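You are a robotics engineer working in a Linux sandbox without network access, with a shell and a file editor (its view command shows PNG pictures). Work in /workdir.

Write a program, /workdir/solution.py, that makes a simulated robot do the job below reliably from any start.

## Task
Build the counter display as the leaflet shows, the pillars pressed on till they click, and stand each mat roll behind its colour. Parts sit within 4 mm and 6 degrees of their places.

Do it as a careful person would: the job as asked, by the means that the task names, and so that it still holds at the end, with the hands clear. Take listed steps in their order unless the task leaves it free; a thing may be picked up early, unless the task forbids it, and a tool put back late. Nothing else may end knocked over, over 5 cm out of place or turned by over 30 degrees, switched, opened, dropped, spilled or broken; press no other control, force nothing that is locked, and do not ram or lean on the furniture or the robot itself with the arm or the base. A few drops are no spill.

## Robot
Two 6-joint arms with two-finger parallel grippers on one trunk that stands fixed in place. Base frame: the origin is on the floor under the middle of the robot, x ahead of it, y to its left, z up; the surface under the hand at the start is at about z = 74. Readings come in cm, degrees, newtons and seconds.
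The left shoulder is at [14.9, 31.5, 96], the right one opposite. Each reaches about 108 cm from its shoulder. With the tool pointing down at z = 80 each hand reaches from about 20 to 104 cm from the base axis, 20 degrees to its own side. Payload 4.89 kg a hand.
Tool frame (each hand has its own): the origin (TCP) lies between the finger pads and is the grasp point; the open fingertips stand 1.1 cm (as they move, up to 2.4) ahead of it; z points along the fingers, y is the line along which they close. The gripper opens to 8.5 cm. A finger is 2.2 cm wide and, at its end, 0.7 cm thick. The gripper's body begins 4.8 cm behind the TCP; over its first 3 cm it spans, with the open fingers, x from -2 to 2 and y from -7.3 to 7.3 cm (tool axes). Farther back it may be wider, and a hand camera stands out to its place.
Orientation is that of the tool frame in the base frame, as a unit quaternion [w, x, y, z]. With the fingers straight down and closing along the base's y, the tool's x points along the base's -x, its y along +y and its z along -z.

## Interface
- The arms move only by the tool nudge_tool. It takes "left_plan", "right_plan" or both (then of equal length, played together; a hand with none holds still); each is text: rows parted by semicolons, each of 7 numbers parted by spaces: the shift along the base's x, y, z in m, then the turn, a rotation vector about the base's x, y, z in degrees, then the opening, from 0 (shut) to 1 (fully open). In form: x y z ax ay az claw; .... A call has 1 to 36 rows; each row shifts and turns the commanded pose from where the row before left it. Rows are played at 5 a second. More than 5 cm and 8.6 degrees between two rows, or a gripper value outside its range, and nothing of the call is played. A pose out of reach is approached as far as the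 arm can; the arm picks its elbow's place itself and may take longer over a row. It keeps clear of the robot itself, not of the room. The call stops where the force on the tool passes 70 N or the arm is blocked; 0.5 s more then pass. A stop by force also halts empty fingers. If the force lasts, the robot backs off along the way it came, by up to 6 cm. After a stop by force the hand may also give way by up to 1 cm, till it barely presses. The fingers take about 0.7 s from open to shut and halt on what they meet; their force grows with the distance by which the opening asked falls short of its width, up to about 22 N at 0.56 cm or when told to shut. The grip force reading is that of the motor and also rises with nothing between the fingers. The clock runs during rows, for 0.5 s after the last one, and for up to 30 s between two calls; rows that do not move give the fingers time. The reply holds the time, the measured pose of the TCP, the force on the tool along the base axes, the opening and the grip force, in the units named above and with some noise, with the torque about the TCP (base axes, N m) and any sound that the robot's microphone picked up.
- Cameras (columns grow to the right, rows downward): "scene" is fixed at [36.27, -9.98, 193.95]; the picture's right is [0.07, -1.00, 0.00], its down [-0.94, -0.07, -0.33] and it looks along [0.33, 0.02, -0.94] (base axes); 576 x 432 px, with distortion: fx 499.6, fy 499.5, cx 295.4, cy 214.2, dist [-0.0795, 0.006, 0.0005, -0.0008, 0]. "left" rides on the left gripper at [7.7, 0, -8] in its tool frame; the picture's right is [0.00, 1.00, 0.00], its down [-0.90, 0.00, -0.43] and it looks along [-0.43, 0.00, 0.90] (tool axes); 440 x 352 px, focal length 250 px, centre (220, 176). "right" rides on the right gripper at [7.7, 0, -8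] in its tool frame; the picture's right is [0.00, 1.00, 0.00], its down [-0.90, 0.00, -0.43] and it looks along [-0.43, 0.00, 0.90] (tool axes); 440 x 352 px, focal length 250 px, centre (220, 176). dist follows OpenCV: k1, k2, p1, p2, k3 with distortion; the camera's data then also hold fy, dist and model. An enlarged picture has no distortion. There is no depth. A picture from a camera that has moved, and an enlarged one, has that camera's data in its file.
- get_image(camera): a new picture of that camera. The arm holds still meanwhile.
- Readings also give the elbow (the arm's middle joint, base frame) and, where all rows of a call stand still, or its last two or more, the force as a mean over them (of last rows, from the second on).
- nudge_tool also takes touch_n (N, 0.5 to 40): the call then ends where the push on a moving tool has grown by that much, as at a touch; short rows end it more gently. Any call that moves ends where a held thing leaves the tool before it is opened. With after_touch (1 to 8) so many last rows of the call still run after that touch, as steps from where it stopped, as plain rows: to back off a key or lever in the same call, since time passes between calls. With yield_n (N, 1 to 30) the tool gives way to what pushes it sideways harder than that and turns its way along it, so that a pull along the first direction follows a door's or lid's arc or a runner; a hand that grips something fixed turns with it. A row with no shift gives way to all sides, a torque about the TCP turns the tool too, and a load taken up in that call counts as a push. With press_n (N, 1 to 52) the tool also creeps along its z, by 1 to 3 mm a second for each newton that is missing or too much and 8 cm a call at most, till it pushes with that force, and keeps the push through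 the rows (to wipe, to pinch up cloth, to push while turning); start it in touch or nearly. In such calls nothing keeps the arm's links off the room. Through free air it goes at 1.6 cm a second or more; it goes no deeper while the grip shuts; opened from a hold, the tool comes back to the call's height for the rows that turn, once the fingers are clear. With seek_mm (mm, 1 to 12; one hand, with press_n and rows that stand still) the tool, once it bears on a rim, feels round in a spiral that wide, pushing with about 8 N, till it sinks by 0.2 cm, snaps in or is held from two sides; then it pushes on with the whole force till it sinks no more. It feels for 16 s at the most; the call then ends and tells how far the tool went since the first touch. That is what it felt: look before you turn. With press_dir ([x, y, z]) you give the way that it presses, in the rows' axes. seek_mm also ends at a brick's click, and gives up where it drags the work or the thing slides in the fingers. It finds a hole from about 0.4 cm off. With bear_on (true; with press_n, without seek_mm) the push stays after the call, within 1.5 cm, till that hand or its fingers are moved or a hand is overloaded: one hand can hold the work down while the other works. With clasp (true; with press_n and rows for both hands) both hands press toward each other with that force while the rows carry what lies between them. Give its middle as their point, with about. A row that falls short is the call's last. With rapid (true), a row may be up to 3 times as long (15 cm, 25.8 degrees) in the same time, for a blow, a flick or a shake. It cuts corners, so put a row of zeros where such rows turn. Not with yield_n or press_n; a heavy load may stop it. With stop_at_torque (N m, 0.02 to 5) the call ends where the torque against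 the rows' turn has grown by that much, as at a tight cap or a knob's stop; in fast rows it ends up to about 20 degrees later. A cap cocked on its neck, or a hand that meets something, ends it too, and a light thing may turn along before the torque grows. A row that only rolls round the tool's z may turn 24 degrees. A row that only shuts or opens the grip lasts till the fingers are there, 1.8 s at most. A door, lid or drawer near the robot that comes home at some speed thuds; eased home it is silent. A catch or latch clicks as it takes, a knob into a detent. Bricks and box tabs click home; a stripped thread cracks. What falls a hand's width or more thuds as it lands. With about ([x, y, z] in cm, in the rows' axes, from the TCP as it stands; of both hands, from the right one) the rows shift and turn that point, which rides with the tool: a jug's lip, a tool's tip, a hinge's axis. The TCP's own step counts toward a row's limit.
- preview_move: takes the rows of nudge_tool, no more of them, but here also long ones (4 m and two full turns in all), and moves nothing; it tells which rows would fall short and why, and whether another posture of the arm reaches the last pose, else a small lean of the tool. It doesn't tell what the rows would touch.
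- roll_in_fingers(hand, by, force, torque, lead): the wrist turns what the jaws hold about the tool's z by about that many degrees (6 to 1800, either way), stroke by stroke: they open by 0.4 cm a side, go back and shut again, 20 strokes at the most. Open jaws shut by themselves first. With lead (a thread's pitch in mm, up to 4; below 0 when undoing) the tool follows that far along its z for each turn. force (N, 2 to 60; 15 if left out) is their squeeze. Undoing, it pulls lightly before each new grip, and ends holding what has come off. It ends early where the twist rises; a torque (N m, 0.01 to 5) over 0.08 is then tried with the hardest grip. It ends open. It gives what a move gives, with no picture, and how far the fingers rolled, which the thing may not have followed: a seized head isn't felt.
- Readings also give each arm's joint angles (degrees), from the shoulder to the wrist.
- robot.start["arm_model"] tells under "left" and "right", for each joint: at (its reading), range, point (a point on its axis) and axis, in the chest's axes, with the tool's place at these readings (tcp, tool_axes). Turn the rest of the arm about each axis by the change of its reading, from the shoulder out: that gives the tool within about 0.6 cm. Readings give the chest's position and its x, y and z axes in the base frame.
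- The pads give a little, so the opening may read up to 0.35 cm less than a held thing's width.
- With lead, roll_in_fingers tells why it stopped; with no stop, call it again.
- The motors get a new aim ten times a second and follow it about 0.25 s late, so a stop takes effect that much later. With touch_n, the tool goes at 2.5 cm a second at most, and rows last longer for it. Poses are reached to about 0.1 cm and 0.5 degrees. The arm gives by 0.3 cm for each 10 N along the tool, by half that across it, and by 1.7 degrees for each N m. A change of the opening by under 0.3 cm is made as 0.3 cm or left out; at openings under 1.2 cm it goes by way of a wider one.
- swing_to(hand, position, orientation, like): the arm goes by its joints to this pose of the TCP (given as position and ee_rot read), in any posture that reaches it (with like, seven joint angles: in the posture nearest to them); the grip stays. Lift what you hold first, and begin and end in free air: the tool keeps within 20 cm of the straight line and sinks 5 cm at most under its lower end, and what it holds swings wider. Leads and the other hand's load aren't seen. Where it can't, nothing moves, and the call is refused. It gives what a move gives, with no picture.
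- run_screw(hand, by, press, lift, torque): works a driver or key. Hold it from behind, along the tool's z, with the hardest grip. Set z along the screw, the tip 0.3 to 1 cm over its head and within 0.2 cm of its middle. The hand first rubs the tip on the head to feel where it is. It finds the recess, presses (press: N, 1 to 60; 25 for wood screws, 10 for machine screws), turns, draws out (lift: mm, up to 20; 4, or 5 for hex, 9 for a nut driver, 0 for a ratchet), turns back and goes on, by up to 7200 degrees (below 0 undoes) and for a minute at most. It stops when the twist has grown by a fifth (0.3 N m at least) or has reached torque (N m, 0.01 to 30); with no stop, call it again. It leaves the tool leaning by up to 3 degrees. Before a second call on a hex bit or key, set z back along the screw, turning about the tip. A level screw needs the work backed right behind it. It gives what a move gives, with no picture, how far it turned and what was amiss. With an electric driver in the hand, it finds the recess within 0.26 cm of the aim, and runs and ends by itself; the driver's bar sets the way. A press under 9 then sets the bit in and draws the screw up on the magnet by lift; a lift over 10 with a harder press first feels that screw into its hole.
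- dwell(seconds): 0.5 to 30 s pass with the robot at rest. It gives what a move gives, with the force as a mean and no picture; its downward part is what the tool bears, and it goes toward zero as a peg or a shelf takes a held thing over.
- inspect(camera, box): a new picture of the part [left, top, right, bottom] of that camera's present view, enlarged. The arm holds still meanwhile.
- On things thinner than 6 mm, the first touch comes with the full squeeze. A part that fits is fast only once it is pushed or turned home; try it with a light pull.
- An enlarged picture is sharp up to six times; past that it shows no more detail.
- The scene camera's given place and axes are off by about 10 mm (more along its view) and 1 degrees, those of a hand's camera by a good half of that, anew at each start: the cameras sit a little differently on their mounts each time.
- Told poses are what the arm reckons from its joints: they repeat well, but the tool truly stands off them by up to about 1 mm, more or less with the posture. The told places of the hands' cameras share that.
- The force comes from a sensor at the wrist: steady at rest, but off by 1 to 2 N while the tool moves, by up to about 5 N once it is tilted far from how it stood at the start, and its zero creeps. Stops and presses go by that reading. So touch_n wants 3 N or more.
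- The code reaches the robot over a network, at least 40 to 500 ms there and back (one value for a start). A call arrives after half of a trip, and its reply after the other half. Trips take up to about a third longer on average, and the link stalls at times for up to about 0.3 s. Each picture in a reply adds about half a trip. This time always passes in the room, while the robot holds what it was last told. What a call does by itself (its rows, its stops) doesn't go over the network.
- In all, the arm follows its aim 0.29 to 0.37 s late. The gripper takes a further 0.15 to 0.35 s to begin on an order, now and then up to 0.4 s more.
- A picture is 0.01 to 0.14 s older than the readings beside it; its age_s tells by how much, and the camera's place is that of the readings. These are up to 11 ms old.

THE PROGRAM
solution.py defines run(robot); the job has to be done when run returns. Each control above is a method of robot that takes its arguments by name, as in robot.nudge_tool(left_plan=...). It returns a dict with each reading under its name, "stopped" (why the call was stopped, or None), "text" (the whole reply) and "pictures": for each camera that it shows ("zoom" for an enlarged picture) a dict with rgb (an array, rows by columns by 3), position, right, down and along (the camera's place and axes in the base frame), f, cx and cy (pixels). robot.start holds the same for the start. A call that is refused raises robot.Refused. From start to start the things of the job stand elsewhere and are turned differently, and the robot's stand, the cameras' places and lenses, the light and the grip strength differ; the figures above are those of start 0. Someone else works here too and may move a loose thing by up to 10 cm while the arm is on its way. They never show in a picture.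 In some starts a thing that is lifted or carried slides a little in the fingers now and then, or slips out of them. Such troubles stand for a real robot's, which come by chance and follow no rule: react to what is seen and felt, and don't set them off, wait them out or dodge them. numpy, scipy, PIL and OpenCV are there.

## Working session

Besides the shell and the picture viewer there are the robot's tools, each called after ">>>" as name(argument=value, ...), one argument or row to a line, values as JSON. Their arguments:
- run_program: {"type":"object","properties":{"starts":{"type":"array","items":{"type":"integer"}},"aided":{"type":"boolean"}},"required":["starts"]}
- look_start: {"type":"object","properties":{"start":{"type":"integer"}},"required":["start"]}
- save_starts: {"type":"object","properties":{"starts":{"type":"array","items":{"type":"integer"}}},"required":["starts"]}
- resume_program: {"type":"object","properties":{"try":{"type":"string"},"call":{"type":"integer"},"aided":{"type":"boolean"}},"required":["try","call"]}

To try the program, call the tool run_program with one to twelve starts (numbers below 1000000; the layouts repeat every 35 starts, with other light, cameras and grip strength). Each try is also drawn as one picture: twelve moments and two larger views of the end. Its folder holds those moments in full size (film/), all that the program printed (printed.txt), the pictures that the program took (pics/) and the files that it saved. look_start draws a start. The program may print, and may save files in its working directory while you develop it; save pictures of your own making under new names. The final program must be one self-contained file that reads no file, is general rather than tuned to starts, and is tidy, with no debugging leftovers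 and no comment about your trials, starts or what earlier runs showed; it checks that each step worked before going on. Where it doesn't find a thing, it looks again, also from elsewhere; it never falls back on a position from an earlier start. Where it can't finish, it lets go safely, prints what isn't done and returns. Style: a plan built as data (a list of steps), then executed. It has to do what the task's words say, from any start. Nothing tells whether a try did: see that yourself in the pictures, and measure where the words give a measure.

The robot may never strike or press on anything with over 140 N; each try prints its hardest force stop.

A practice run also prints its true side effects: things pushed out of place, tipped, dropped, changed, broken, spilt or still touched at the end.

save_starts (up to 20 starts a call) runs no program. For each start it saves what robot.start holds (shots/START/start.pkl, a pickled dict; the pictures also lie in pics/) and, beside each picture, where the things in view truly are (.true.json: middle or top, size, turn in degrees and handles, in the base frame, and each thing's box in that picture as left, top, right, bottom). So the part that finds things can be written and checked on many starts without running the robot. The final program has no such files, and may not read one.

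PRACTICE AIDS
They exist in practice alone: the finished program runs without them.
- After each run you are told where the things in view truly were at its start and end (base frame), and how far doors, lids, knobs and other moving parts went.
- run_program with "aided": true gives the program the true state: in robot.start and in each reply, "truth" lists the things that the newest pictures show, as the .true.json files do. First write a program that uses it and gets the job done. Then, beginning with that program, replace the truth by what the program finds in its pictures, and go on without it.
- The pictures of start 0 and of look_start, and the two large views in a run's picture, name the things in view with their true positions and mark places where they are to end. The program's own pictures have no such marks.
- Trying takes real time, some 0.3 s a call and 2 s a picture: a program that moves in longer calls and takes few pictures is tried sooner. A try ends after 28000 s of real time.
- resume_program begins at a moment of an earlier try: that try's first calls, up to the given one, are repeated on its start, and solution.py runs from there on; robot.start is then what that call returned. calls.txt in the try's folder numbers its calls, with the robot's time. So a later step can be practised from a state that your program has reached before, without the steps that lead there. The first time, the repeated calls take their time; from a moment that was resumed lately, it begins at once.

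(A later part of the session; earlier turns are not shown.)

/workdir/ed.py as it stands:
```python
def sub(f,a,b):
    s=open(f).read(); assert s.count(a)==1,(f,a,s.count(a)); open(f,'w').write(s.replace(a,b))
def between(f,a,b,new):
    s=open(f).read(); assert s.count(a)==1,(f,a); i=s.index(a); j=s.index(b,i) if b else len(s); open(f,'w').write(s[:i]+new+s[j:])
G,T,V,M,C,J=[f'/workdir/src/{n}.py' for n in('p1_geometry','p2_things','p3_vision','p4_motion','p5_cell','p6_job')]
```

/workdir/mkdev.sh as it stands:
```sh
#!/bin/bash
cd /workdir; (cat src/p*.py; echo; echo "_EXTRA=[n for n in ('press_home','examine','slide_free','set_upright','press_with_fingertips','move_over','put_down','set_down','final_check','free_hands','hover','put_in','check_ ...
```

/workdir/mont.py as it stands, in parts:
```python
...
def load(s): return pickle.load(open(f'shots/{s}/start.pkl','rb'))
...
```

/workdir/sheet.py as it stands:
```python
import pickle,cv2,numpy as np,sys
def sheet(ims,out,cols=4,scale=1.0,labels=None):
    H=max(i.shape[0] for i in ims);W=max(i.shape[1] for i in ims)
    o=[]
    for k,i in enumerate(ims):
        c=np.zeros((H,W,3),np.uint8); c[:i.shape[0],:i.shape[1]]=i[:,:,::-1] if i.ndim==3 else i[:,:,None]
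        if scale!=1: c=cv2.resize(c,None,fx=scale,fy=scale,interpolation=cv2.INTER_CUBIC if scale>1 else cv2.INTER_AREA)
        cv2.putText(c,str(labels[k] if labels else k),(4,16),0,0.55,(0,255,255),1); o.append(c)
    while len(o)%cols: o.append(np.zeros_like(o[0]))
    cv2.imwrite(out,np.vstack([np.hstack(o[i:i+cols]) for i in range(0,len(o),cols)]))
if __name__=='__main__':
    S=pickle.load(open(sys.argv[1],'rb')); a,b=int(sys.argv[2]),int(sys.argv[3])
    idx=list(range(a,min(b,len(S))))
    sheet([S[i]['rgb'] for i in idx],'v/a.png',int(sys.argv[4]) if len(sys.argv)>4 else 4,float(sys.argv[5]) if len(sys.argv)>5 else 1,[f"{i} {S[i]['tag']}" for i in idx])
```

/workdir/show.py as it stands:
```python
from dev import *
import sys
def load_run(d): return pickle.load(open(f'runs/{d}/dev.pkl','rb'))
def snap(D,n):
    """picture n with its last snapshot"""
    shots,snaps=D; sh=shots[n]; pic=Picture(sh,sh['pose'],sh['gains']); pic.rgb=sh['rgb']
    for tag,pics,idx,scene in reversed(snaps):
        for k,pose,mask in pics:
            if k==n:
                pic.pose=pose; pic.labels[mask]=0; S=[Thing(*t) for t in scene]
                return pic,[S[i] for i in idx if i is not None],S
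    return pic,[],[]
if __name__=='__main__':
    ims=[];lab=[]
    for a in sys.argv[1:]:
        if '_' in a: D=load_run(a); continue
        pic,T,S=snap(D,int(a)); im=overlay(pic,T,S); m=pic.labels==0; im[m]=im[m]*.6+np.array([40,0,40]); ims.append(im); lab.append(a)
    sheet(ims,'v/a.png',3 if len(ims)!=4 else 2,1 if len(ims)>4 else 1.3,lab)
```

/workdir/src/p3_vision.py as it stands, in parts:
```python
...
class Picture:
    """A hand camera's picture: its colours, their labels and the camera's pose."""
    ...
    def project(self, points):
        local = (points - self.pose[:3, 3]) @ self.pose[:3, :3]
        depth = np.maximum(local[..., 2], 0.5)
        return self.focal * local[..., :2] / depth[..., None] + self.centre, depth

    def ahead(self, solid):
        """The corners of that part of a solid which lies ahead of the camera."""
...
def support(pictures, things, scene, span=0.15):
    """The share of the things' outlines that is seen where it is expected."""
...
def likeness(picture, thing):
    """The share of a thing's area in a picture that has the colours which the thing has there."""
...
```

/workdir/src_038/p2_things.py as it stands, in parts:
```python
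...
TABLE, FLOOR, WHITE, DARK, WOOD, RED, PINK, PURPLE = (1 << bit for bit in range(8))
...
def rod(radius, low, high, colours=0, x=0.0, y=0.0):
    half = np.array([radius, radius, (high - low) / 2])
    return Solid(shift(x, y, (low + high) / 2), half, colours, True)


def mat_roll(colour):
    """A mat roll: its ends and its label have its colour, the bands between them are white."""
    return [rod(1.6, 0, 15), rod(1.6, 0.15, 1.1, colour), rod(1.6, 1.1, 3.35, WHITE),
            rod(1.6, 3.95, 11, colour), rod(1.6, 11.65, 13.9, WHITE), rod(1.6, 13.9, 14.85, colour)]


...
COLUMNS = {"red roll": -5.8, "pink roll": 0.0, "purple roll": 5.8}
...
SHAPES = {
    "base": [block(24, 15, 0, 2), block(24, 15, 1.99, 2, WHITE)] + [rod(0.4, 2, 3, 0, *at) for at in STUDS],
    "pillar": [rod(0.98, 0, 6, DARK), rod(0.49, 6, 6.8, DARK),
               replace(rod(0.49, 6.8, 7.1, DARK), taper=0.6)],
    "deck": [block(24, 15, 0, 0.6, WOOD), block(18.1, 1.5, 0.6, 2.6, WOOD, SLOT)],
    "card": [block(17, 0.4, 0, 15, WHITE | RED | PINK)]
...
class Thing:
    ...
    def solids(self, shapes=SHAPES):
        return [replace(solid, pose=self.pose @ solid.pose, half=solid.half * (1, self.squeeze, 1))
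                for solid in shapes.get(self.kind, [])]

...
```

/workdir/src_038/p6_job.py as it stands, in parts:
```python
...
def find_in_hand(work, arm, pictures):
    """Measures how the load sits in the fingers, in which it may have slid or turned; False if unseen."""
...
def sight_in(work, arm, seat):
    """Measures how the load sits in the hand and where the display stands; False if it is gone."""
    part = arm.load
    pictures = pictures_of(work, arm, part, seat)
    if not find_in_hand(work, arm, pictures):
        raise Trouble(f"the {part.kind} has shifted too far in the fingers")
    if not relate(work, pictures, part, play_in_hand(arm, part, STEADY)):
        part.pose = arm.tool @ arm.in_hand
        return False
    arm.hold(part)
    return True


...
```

View /workdir/v/a.png

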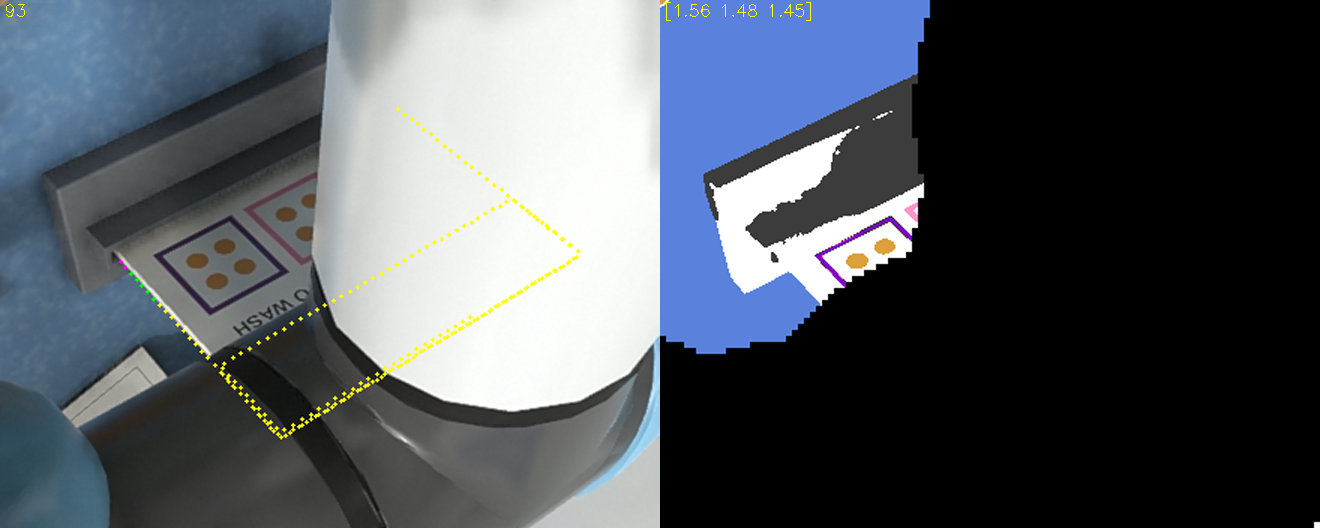

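```bash
cd /workdir && cat > t70.py <<'E'
# roll scores in the fingers, as recorded and in deeper shade
from show import *
import dev, os
from multiprocessing import Pool
if not os.path.exists('rollset.pkl'):
    out=[]; seen=set()
    for d in sorted(glob.glob('runs/03[12589]_*'),reverse=True):
        st=d.split('_',1)[1]
        if st in seen: continue
        try: shots,snaps=load_run(d[5:])
        except Exception: continue
        seen.add(st); used=set()
        for tag,pics,idx,scene in snaps:
            if tag in('sight','check','settle') and idx[0] is not None and 'roll' in scene[idx[0]][0] and (tag,idx[0],scene[idx[0]][0]) not in used:
                used.add((tag,idx[0],scene[idx[0]][0])); k,pose,mask=pics[0]
                out.append((d[5:],k,tag,dict(shots[k]),pose,mask,idx,scene))
    pickle.dump(out,open('rollset.pkl','wb'))
DS=pickle.load(open('rollset.pkl','rb'))
def shaded(sh,pose,part,f):
    if f==1: return sh
    p=Picture(sh,pose,sh['gains']); m=np.zeros(sh['rgb'].shape[:2],np.uint8)
    cv2.fillConvexPoly(m,cv2.convexHull(np.int32(p.project(p.ahead(part.solids()[0]))[0]+.5)),1)
    m=cv2.GaussianBlur(np.float32(m),(0,0),.7)[...,None]
    return dict(sh,rgb=np.uint8(sh['rgb']*(1-(1-f)*m)))
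def set_bands(c):
    for kind in COLUMNS:
        for k in (2,4): SHAPES[kind][k].colours=c
def one(x):
    run,k,tag,sh,pose,mask,idx,scene=x; S=[Thing(*t) for t in scene]; part=S[idx[0]]; out=[]
    for f in (1,.65):
        p=Picture(shaded(sh,pose,part,f),pose,sh['gains']); p.labels[mask]=0
        for c in (WHITE,WHITE|DARK):
            set_bands(c); out.append((support([p],[part],S,.12),likeness(p,part) if tag=='sight' else 0))
    return tag,run,k,np.array(out)
if __name__=='__main__':
    R=Pool(2).map(one,DS)
    for tag in('settle','sight','check'):
        v=np.array([r[3] for r in R if r[0]==tag]); print(tag,len(v))
        for j,name in enumerate(('white','white|dark','shade white','shade white|dark')):
            print('  ',name,'support',np.percentile(v[:,j,0],[0,2,10,50]),*(('likeness',np.percentile(v[:,j,1],[0,2,10,50]),'score',np.percentile(v[:,j,0]-1.5*(.9-v[:,j,1]),[0,2,10,50])) if tag=='sight' else ()))
    print([(r[1],r[2],r[3][1]) for r in sorted([r for r in R if r[0]=='sight'],key=lambda r:r[3][1,0]+1.5*r[3][1,1])[:6]])
E
time python3 t70.py
```

```text
settle 272
   white support [0.55 0.57 0.65 0.78]
   white|dark support [0.55 0.57 0.67 0.77]
   shade white support [0.38 0.47 0.56 0.74]
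   shade white|dark support [0.49 0.55 0.66 0.77]
sight 265
   white support [0.46 0.51 0.59 0.72] likeness [0.65 0.75 0.8  0.88] score [0.08 0.4  0.5  0.66]
   white|dark support [0.47 0.51 0.6  0.72] likeness [0.79 0.8  0.83 0.89] score [0.45 0.49 0.55 0.69]
   shade white support [0.28 0.37 0.48 0.64] likeness [0.52 0.54 0.59 0.73] score [-0.21 -0.09  0.03  0.37]
   shade white|dark support [0.45 0.49 0.6  0.72] likeness [0.79 0.8  0.83 0.89] score [0.41 0.47 0.54 0.68]
check 265
   white support [0.43 0.53 0.64 0.79]
   white|dark support [0.48 0.54 0.64 0.79]
   shade white support [0.26 0.46 0.56 0.7 ]
   shade white|dark support [0.39 0.53 0.64 0.78]
[('039_start82', 42, array([0.47, 0.89])), ('031_start11', 43, array([0.48, 0.88])), ('039_start90', 37, array([0.48, 0.89])), ('039_start85', 45, array([0.58, 0.83])), ('039_start91', 54, array([0.61, 0.81])), ('039_start87', 38, array([0.49, 0.9 ]))]
real	0m55.668s
user	1m29.749s
sys	0m15.887s
```

```bash
cd /workdir && python3 t42.py 039,038 && python3 - <<'E'
from ed import *
between(T,'def mat_roll(colour):','def leaf','''def mat_roll(colour):
    """A mat roll: its ends and its label have its colour, the bands between them are white or grey."""
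    return [rod(1.6, 0, 15), rod(1.6, 0.15, 1.1, colour), rod(1.6, 1.1, 3.35, WHITE | DARK),
            rod(1.6, 3.95, 11, colour), rod(1.6, 11.65, 13.9, WHITE | DARK), rod(1.6, 13.9, 14.85, colour)]


''')
E
python3 t42.py 039,038
```

```text
  (0, 0) p50 [0.05 0.05 0.08 0.13] p90 [0.13 0.13 0.14 0.34] max [0.23 0.23 0.22 0.58] gross 0 of 172
  (1.3, 0) p50 [0.05 0.05 0.08 0.15] p90 [0.13 0.13 0.14 0.35] max [0.23 0.23 0.21 0.63] gross 0 of 172
  (-1.3, 0) p50 [0.05 0.06 0.09 0.15] p90 [0.17 0.18 0.19 0.4 ] max [0.66 0.63 1.32 2.44] gross 12 of 172
  (0.4, 4) p50 [0.05 0.05 0.09 0.23] p90 [0.13 0.16 0.16 0.67] max [0.23 0.23 0.21 1.31] gross 0 of 172
Still running in the background as job /tmp/bash_jobs.1000/36cdd121bb7b (pid 11083).
```

```bash
cat /tmp/bash_jobs.1000/36cdd121bb7b/stdout
```

```text
  (0, 0) p50 [0.05 0.05 0.08 0.13] p90 [0.13 0.13 0.14 0.34] max [0.23 0.23 0.22 0.58] gross 0 of 172
  (1.3, 0) p50 [0.05 0.05 0.08 0.15] p90 [0.13 0.13 0.14 0.35] max [0.23 0.23 0.21 0.63] gross 0 of 172
  (-1.3, 0) p50 [0.05 0.06 0.09 0.15] p90 [0.17 0.18 0.19 0.4 ] max [0.66 0.63 1.32 2.44] gross 12 of 172
  (0.4, 4) p50 [0.05 0.05 0.09 0.23] p90 [0.13 0.16 0.16 0.67] max [0.23 0.23 0.21 1.31] gross 0 of 172
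  (0, 0) p50 [0.05 0.05 0.08 0.14] p90 [0.13 0.13 0.14 0.35] max [0.24 0.23 0.22 0.64] gross 0 of 172
  (1.3, 0) p50 [0.05 0.05 0.08 0.14] p90 [0.13 0.12 0.14 0.33] max [0.23 0.23 0.21 0.65] gross 0 of 172
  (-1.3, 0) p50 [0.06 0.06 0.09 0.15] p90 [0.21 0.19 0.21 0.45] max [0.52 0.48 1.12 2.44] gross 15 of 172
  (0.4, 4) p50 [0.05 0.06 0.09 0.23] p90 [0.13 0.16 0.17 0.66] max [0.23 0.48 0.52 2.74] gross 1 of 172
```

```bash
cd /workdir && cat > t71.py <<'E'
from show import *
import dev, os
from multiprocessing import Pool
if not os.path.exists('cardset.pkl'):
    out=[]; seen=set()
    for d in sorted(glob.glob('runs/03[12589]_*'),reverse=True):
        st=d.split('_',1)[1]
        if st in seen: continue
        try: shots,snaps=load_run(d[5:])
        except Exception: continue
        seen.add(st); used=set()
        for tag,pics,idx,scene in snaps:
            if tag in('sight','check','settle') and idx[0] is not None and scene[idx[0]][0]=='card' and tag not in used:
                used.add(tag); out.append((d[5:],pics[0][0],tag,[(dict(shots[k]),pose,mask) for k,pose,mask in pics],idx,scene))
    pickle.dump(out,open('cardset.pkl','wb'))
DS=pickle.load(open('cardset.pkl','rb'))
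def shaded(sh,pose,part,f):
    if f==1: return sh
    p=Picture(sh,pose,sh['gains']); m=np.zeros(sh['rgb'].shape[:2],np.uint8)
    cv2.fillConvexPoly(m,cv2.convexHull(np.int32(p.project(p.ahead(part.solids()[0]))[0]+.5)),1)
    m=cv2.GaussianBlur(np.float32(m),(0,0),.7)[...,None]
    return dict(sh,rgb=np.uint8(sh['rgb']*(1-(1-f)*m)))
def one(x):
    run,k,tag,pics,idx,scene=x; S=[Thing(*t) for t in scene]; part=S[idx[0]]; out=[]
    for f in (1,.65):
        P=[]
        for sh,pose,mask in pics:
            p=Picture(shaded(sh,pose,part,f),pose,sh['gains']); p.labels[mask]=0; P.append(p)
        for c in (WHITE|RED|PINK,WHITE|DARK|RED|PINK):
            SHAPES['card'][0].colours=c; out.append(max(support([p],[part],S,.12 if tag=='sight' else .15) for p in P))
    return tag,run,k,np.array(out)
if __name__=='__main__':
    R=Pool(2).map(one,DS)
    for tag in('settle','sight','check'):
        v=np.array([r[3] for r in R if r[0]==tag]); print(tag,len(v))
        for j,name in enumerate(('white','white|dark','shade white','shade white|dark')):
            print('  ',name,'support',np.percentile(v[:,j],[0,2,10,50]))
        print([(r[1],r[2],r[3]) for r in sorted([r for r in R if r[0]==tag],key=lambda r:r[3][0])[:4]])
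E
time python3 t71.py
```

```text
settle 42
   white support [0.09 0.3  0.58 0.74]
   white|dark support [0.08 0.28 0.52 0.72]
   shade white support [0.09 0.26 0.52 0.72]
   shade white|dark support [0.08 0.27 0.52 0.71]
[('031_start11', 61, array([0.09, 0.08, 0.09, 0.08])), ('031_start15', 52, array([0.34, 0.32, 0.33, 0.31])), ('039_start81', 93, array([0.42, 0.42, 0.5 , 0.42])), ('032_start38', 55, array([0.51, 0.51, 0.51, 0.51]))]
sight 42
   white support [0.62 0.64 0.71 0.8 ]
   white|dark support [0.58 0.62 0.65 0.8 ]
   shade white support [0.51 0.6  0.66 0.79]
   shade white|dark support [0.58 0.6  0.68 0.79]
[('039_start90', 56, array([0.62, 0.62, 0.62, 0.62])), ('031_start22', 61, array([0.64, 0.63, 0.62, 0.61])), ('032_start59', 55, array([0.67, 0.67, 0.67, 0.67])), ('038_start79', 52, array([0.7 , 0.58, 0.7 , 0.58]))]
check 42
   white support [0.14 0.18 0.47 0.79]
   white|dark support [0.13 0.18 0.47 0.78]
   shade white support [0.1  0.18 0.48 0.78]
   shade white|dark support [0.17 0.19 0.48 0.76]
[('038_start73', 56, array([0.14, 0.13, 0.1 , 0.17])), ('039_start84', 67, array([0.19, 0.19, 0.19, 0.19])), ('031_start24', 66, array([0.31, 0.31, 0.3 , 0.31])), ('031_start11', 96, array([0.36, 0.36, 0.41, 0.42]))]
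real	0m12.165s
user	0m20.492s
sys	0m1.498s
```

```bash
cd /workdir && python3 - <<'E'
from ed import *
sub(J,'''    if not find_in_hand(work, arm, pictures):
        raise''','''    if not find_in_hand(work, arm, pictures) and work.setbacks < 2:  # later on, touch has to tell
        raise''')
E
./mkdev.sh && rm -rf src_039 && cp -r src src_039 && sed -n 140,368p src/p4_motion.py
```

```text
    centres, radii = arm_balls(side, tools[within], carried)
    radii = np.broadcast_to(radii, centres.shape[:2])
    least = np.full(radii.shape, FAR)
    for thing in things:
        corners = thing.corners()
        low, high = corners.min(0), corners.max(0)
        near = (np.abs(centres - (low + high) / 2) < (high - low) / 2 + radii[..., None] + FAR).all(-1)
        if near.any():
            least[near] = np.minimum(least[near], thing.gap(centres[near]) - radii[near])
    if other_arm is not None:
        apart = cdist(centres.reshape(-1, 3), other_arm[:, :3]) - other_arm[:, 3]
        least = np.minimum(least, apart.min(1).reshape(least.shape) - radii - 2)
    gaps[within] = least.min(1)
    return gaps


def strain(side, tools):
    """A cost that grows as the joints near their limits."""
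    joints = solve_arm(side, tools)[0]
    margin = np.minimum(joints - JOINT_LOW, JOINT_HIGH - joints)
    return np.nan_to_num((np.maximum(1 - margin / 20, 0) ** 2).sum(1), nan=np.inf)


def joint_way(side, start, goal):
    """The poses after start on the way by the joints, each within one row of the last."""
    first, last = solve_arm(side, [start, goal])[0]
    count = int(np.abs(last - first).max() / 8) + 1
    while True:
        way = [tool_at(side, first + (last - first) * k / count) for k in range(1, count)] + [goal]
        longest = max(max(distance(a, b) / 4.4, np.linalg.norm(turn_between(a, b)) / 8)
                      for a, b in zip([start] + way, way))
        if longest <= 1:
            return way
        count = int(count * longest) + 1


def plain_exits(side, end):
    """Ways out of a tight place, upward and towards the shoulder: cost, corner, last pose."""
    inward = (apply(MIRROR[side], SHOULDER) - end[:3, 3]) * [1, 1, 0]
    inward /= np.linalg.norm(inward)
    for up, back in product((0, 3, 6, 10, 14, 19, 25, 32), (0, 7, 16, 28)):
        for early in (0, 0.5) if up and back else (0,):
            yield up + 1.2 * back + early, shift(z=up * early) @ end, shift(*up * UP + back * inward) @ end


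def odd_exits(side, end):
    """The plain ways out and many more, in all directions and with the tool turning."""
    yield from plain_exits(side, end)
    dice = np.random.default_rng(0)
    for _ in range(300):
        way, spin = dice.uniform((-15, -15, 0), (15, 15, 25)), dice.normal(0, (12, 12, 70))
        corner = placed(turn(z=spin[2] * dice.random()) @ end, end[:3, 3] + UP * way[2] * dice.random())
        yield np.linalg.norm(way) + np.linalg.norm(spin) / 5, corner, placed(turn(*spin) @ end, end[:3, 3] + way)


def route(side, start, goal, gaps):
    """A way of one row per pose from start to goal, judged by the function gaps."""
    def free(exits, end):
        allowed, found, options = min(gaps([end])[0] - 0.1, 1.0), [], list(exits(side, end))
        for (cost, corner, via), room in zip(options, gaps([via for _, _, via in options])):
            if room > 2:
                way = [pose for a, b in ((end, corner), (corner, via)) if not np.allclose(a, b)
                       for pose in straight(a, b, 3)]
                rooms = gaps(way + [via])
                drags = any(room < -0.6 and np.hypot(*(pose - end)[:2, 3]) > 0.1 for pose, room in zip(way, rooms))
                if rooms.min() > allowed and not drags:
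                    found.append((cost + 25 * (room < 2.8), way))
        return sorted(found, key=lambda pair: pair[0])[:45]

    first = []
    if not reachable(side, start)[0]:
        near = [start @ offset(sign * size * row) for size in (1, 2.5, 4) for sign in (-1, 1)
                for row in np.diag([1, 1, 1, 2, 2, 2])]
        start = max(near, key=lambda tool: gaps([tool])[0])
        first = [start]
    if not reachable(side, [start, goal]).all():
        raise Trouble("the pose is out of reach")
    for exits in (plain_exits, odd_exits):
        pairs = product(free(exits, start), free(exits, goal))
        for (_, out), (_, into) in sorted(pairs, key=lambda pair: pair[0][0] + pair[1][0]):
            way = joint_way(side, ([start] + out)[-1], ([goal] + into)[-1])
            if gaps(way).min() > 2:
                return first + out + out[-1:] + way + ([goal] + into)[::-1]
    raise Trouble("no free way")


def viewpoints(side, point, away):
    """Tool poses whose camera sees this point, clear of the fingers, from so far away."""
    heading = np.degrees(np.arctan2(*(point - apply(MIRROR[side], SHOULDER))[1::-1]))
    turns = [pointing(heading + aside, tilt, roll) for tilt in (0, 15, 30, 45)
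             for aside in ((-45, 0, 45) if tilt else (0,)) for roll in range(-180, 180, 20)]
    sight = apply(CAMERA, np.array([0, -0.14, 0.99]) * away)
    return np.array([placed(tool, point - tool[:3, :3] @ sight) for tool in turns])


# ---------------------------------------------------------------- choosing grips

APPROACH = 5.0


@dataclass
class Handling:
    """How a kind of part is gripped. A grip is a cost and the tool's pose on the part."""
    width: float
    opening: float
    twins: list
    grips: list
    give: float = 1.0  # how freely the part sits across the pads


def grip(point, tilt, ahead, heading=0):
    """The tool, leaning by tilt, with this point of the part so far ahead of its TCP."""
    return shift(*point) @ pointing(heading, tilt) @ shift(z=-ahead)


def tip_grip(height, tilt, radius, room=0.17):
    """A grip with the fingertips' corners only, so far above what a lying rod rests on."""
    sine, cosine = np.sin(np.radians(abs(tilt))), abs(np.cos(np.radians(tilt)))
    return grip((0, 0, height), tilt, fingertip(2 * radius) - (radius - room - 1.1 * cosine) / sine)


def either_way(*tilts):
    return sorted({sign * tilt for tilt in tilts for sign in (1, -1)})


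def blind(tilt):
    """The cost of a grip that puts the camera over a rod's top, from where it misses the seat."""
    return BLIND * (tilt < -10)


BLIND = 20
ABOUT_AXIS = [turn(z=angle) for angle in range(0, 360, 15)]
ROLL_HANDLING = Handling(
    3.2, 4.7, ABOUT_AXIS + [twin @ shift(z=15) @ turn(x=180) for twin in ABOUT_AXIS],
    [(abs(tilt - 20) / 10 + cost, grip((0, 0, height), tilt, ahead)) for tilt in (0, 10, 20, 30, 45)
     for cost, height, ahead in ((0, 13.0, 0.8), (0.4, 13.8, 1.3))]
    + [(cost + blind(tilt), tip_grip(height, tilt, 1.6, 0.4))
       for cost, height in ((5, 11.5), (7, 13.8)) for tilt in either_way(45, 60)]
    + [(6 + abs(height - 7.5), tip_grip(height, tilt, 1.6, 0.5))
       for height in (7.5, 10.5, 13.5) for tilt in either_way(90, 115)])
HANDLING = {
    "pillar": Handling(
        2.0, 3.8, ABOUT_AXIS,
        [(abs(tilt - 10) / 30 + blind(tilt), grip((0, 0, 4.4), tilt, 0.7)) for tilt in either_way(0, 15, 30, 45)]
        + [(2 + abs(tilt) / 40 + blind(tilt), tip_grip(4.2, tilt, 1.0)) for tilt in either_way(45, 55, 65)]
        + [(4 + abs(height - 3), tip_grip(height, tilt, 1.0, 0.4))
           for height in (0.8, 2.0, 3.0, 4.0, 5.2) for tilt in either_way(60, 90, 120)]),
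    "deck": Handling(
        1.5, 3.6, [np.eye(4)],
        [(abs(tilt) / 25 + abs(x) / 3,
          grip((x, SLOT, 0.8 + 1.1 * np.sin(np.radians(abs(tilt)))), tilt, fingertip(1.5), heading))
         for x in either_way(0, 3) for tilt in either_way(0, 15, 30, 45) for heading in (0, 180)]),
    "card": Handling(
        0.4, 6.0, [np.eye(4), turn(z=180)],
        [(abs(tilt) / 30 + abs(x) / 6, grip((x, 0, 13.3), tilt, min(abs(tilt) / 26 - 1.2, 0.9)))
         for x in either_way(0, 3.5, 6.5) for tilt in either_way(0, 20, 40, 55, 70)],
        give=0.2),
    **dict.fromkeys(COLUMNS, ROLL_HANDLING),
}
SKEWS = either_way(0, 6, 12, 17, 22)


def room_around(thing, others):
    """The least gap between a thing and the others."""
    balls = np.vstack([solid.balls() for solid in thing.solids()[:2]])
    return min((other.gap(balls[:, :3]) - balls[:, 3]).min() for other in others)


def rise_to_free(thing, others, room=0.9):
    """How far a thing must go straight up to be so far clear of the others."""
    for rise in np.arange(2, 20, 0.5):
        if room_around(Thing(thing.kind, shift(z=rise) @ thing.pose), others) > room:
            break
    return rise


class Stance:
    """A part at a place, and what it costs to grip it or let it go there."""

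    def __init__(self, part, things, headroom=0.0, skews=(0,)):
        self.part, self.things, self.skews = part, things, skews
        self.handling = HANDLING[part.kind]
        self.rise = rise_to_free(part, things)
        self.lift = self.rise + headroom
        self.escape = rise_to_free(part, things, 2.8)
        self.known = {}

    def best(self, side, number):
        """The cost and the tool's pose for one of the part's grips, in its best variant."""
        if (side, number) not in self.known:
            hold = self.handling.grips[number][1]
            square = [self.part.pose @ twin @ hold for twin in self.handling.twins]
            tools = np.array([placed(turn(z=skew) @ tool, tool[:3, 3]) for skew in self.skews for tool in square])
            costs = np.repeat(np.abs(self.skews) / 2.5, len(self.handling.twins)) + self.costs(side, tools)
            self.known[side, number] = costs.min(), tools[costs.argmin()]
        return self.known[side, number]

    def gripped(self, side, number):
        """The part's pose, turned into the twin on which this grip is best."""
        return self.best(side, number)[1] @ inv(self.handling.grips[number][1])

    def costs(self, side, tools):
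        raised = shift(z=self.lift) @ tools
        costs = 2 * strain(side, tools) + strain(side, raised) + np.where(tools[:, 2, 2] < -0.2, 0, np.inf)
        costs += np.minimum(strain(side, shift(z=self.escape) @ tools), 2) / 2
        able = np.isfinite(costs)
        if able.any():
            hand = hand_balls(self.handling.opening)
            near = [tools[able] @ shift(z=-back) for back in (0, 1.5, 3, APPROACH)]
            above = [shift(z=self.lift * share) @ tools[able] for share in (0.3, 0.6, 1)]
            own = clearance(side, near, hand, [self.part, THE_TABLE]).reshape(4, -1).min(0)
            gaps = clearance(side, near + above, hand, self.things).reshape(7, -1).min(0)
            roll = solve_arm(side, tools[able])[0][:, 5]
            costs[able] += np.where((own > 0.15) & (gaps > 0.2), 3 * np.maximum(1 - gaps, 0) + np.abs(roll) / 400, np.inf)
        return costs


def choose_grip(source, target, tried=()):
    """The cheapest way to carry a part with one grip: cost, side, grip number."""
    best = (np.inf, None, None)
    grips = source.handling.grips
    for number in np.argsort([cost for cost, _ in grips]):
        for side in MIRROR:
            cost = grips[number][0] + 0.7 * tried.count((side, number))
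            for stance in (source, target):
                cost += stance.best(side, number)[0] if cost < best[0] else 0
            if cost < best[0]:
                best = (cost, side, number)
    return best
```

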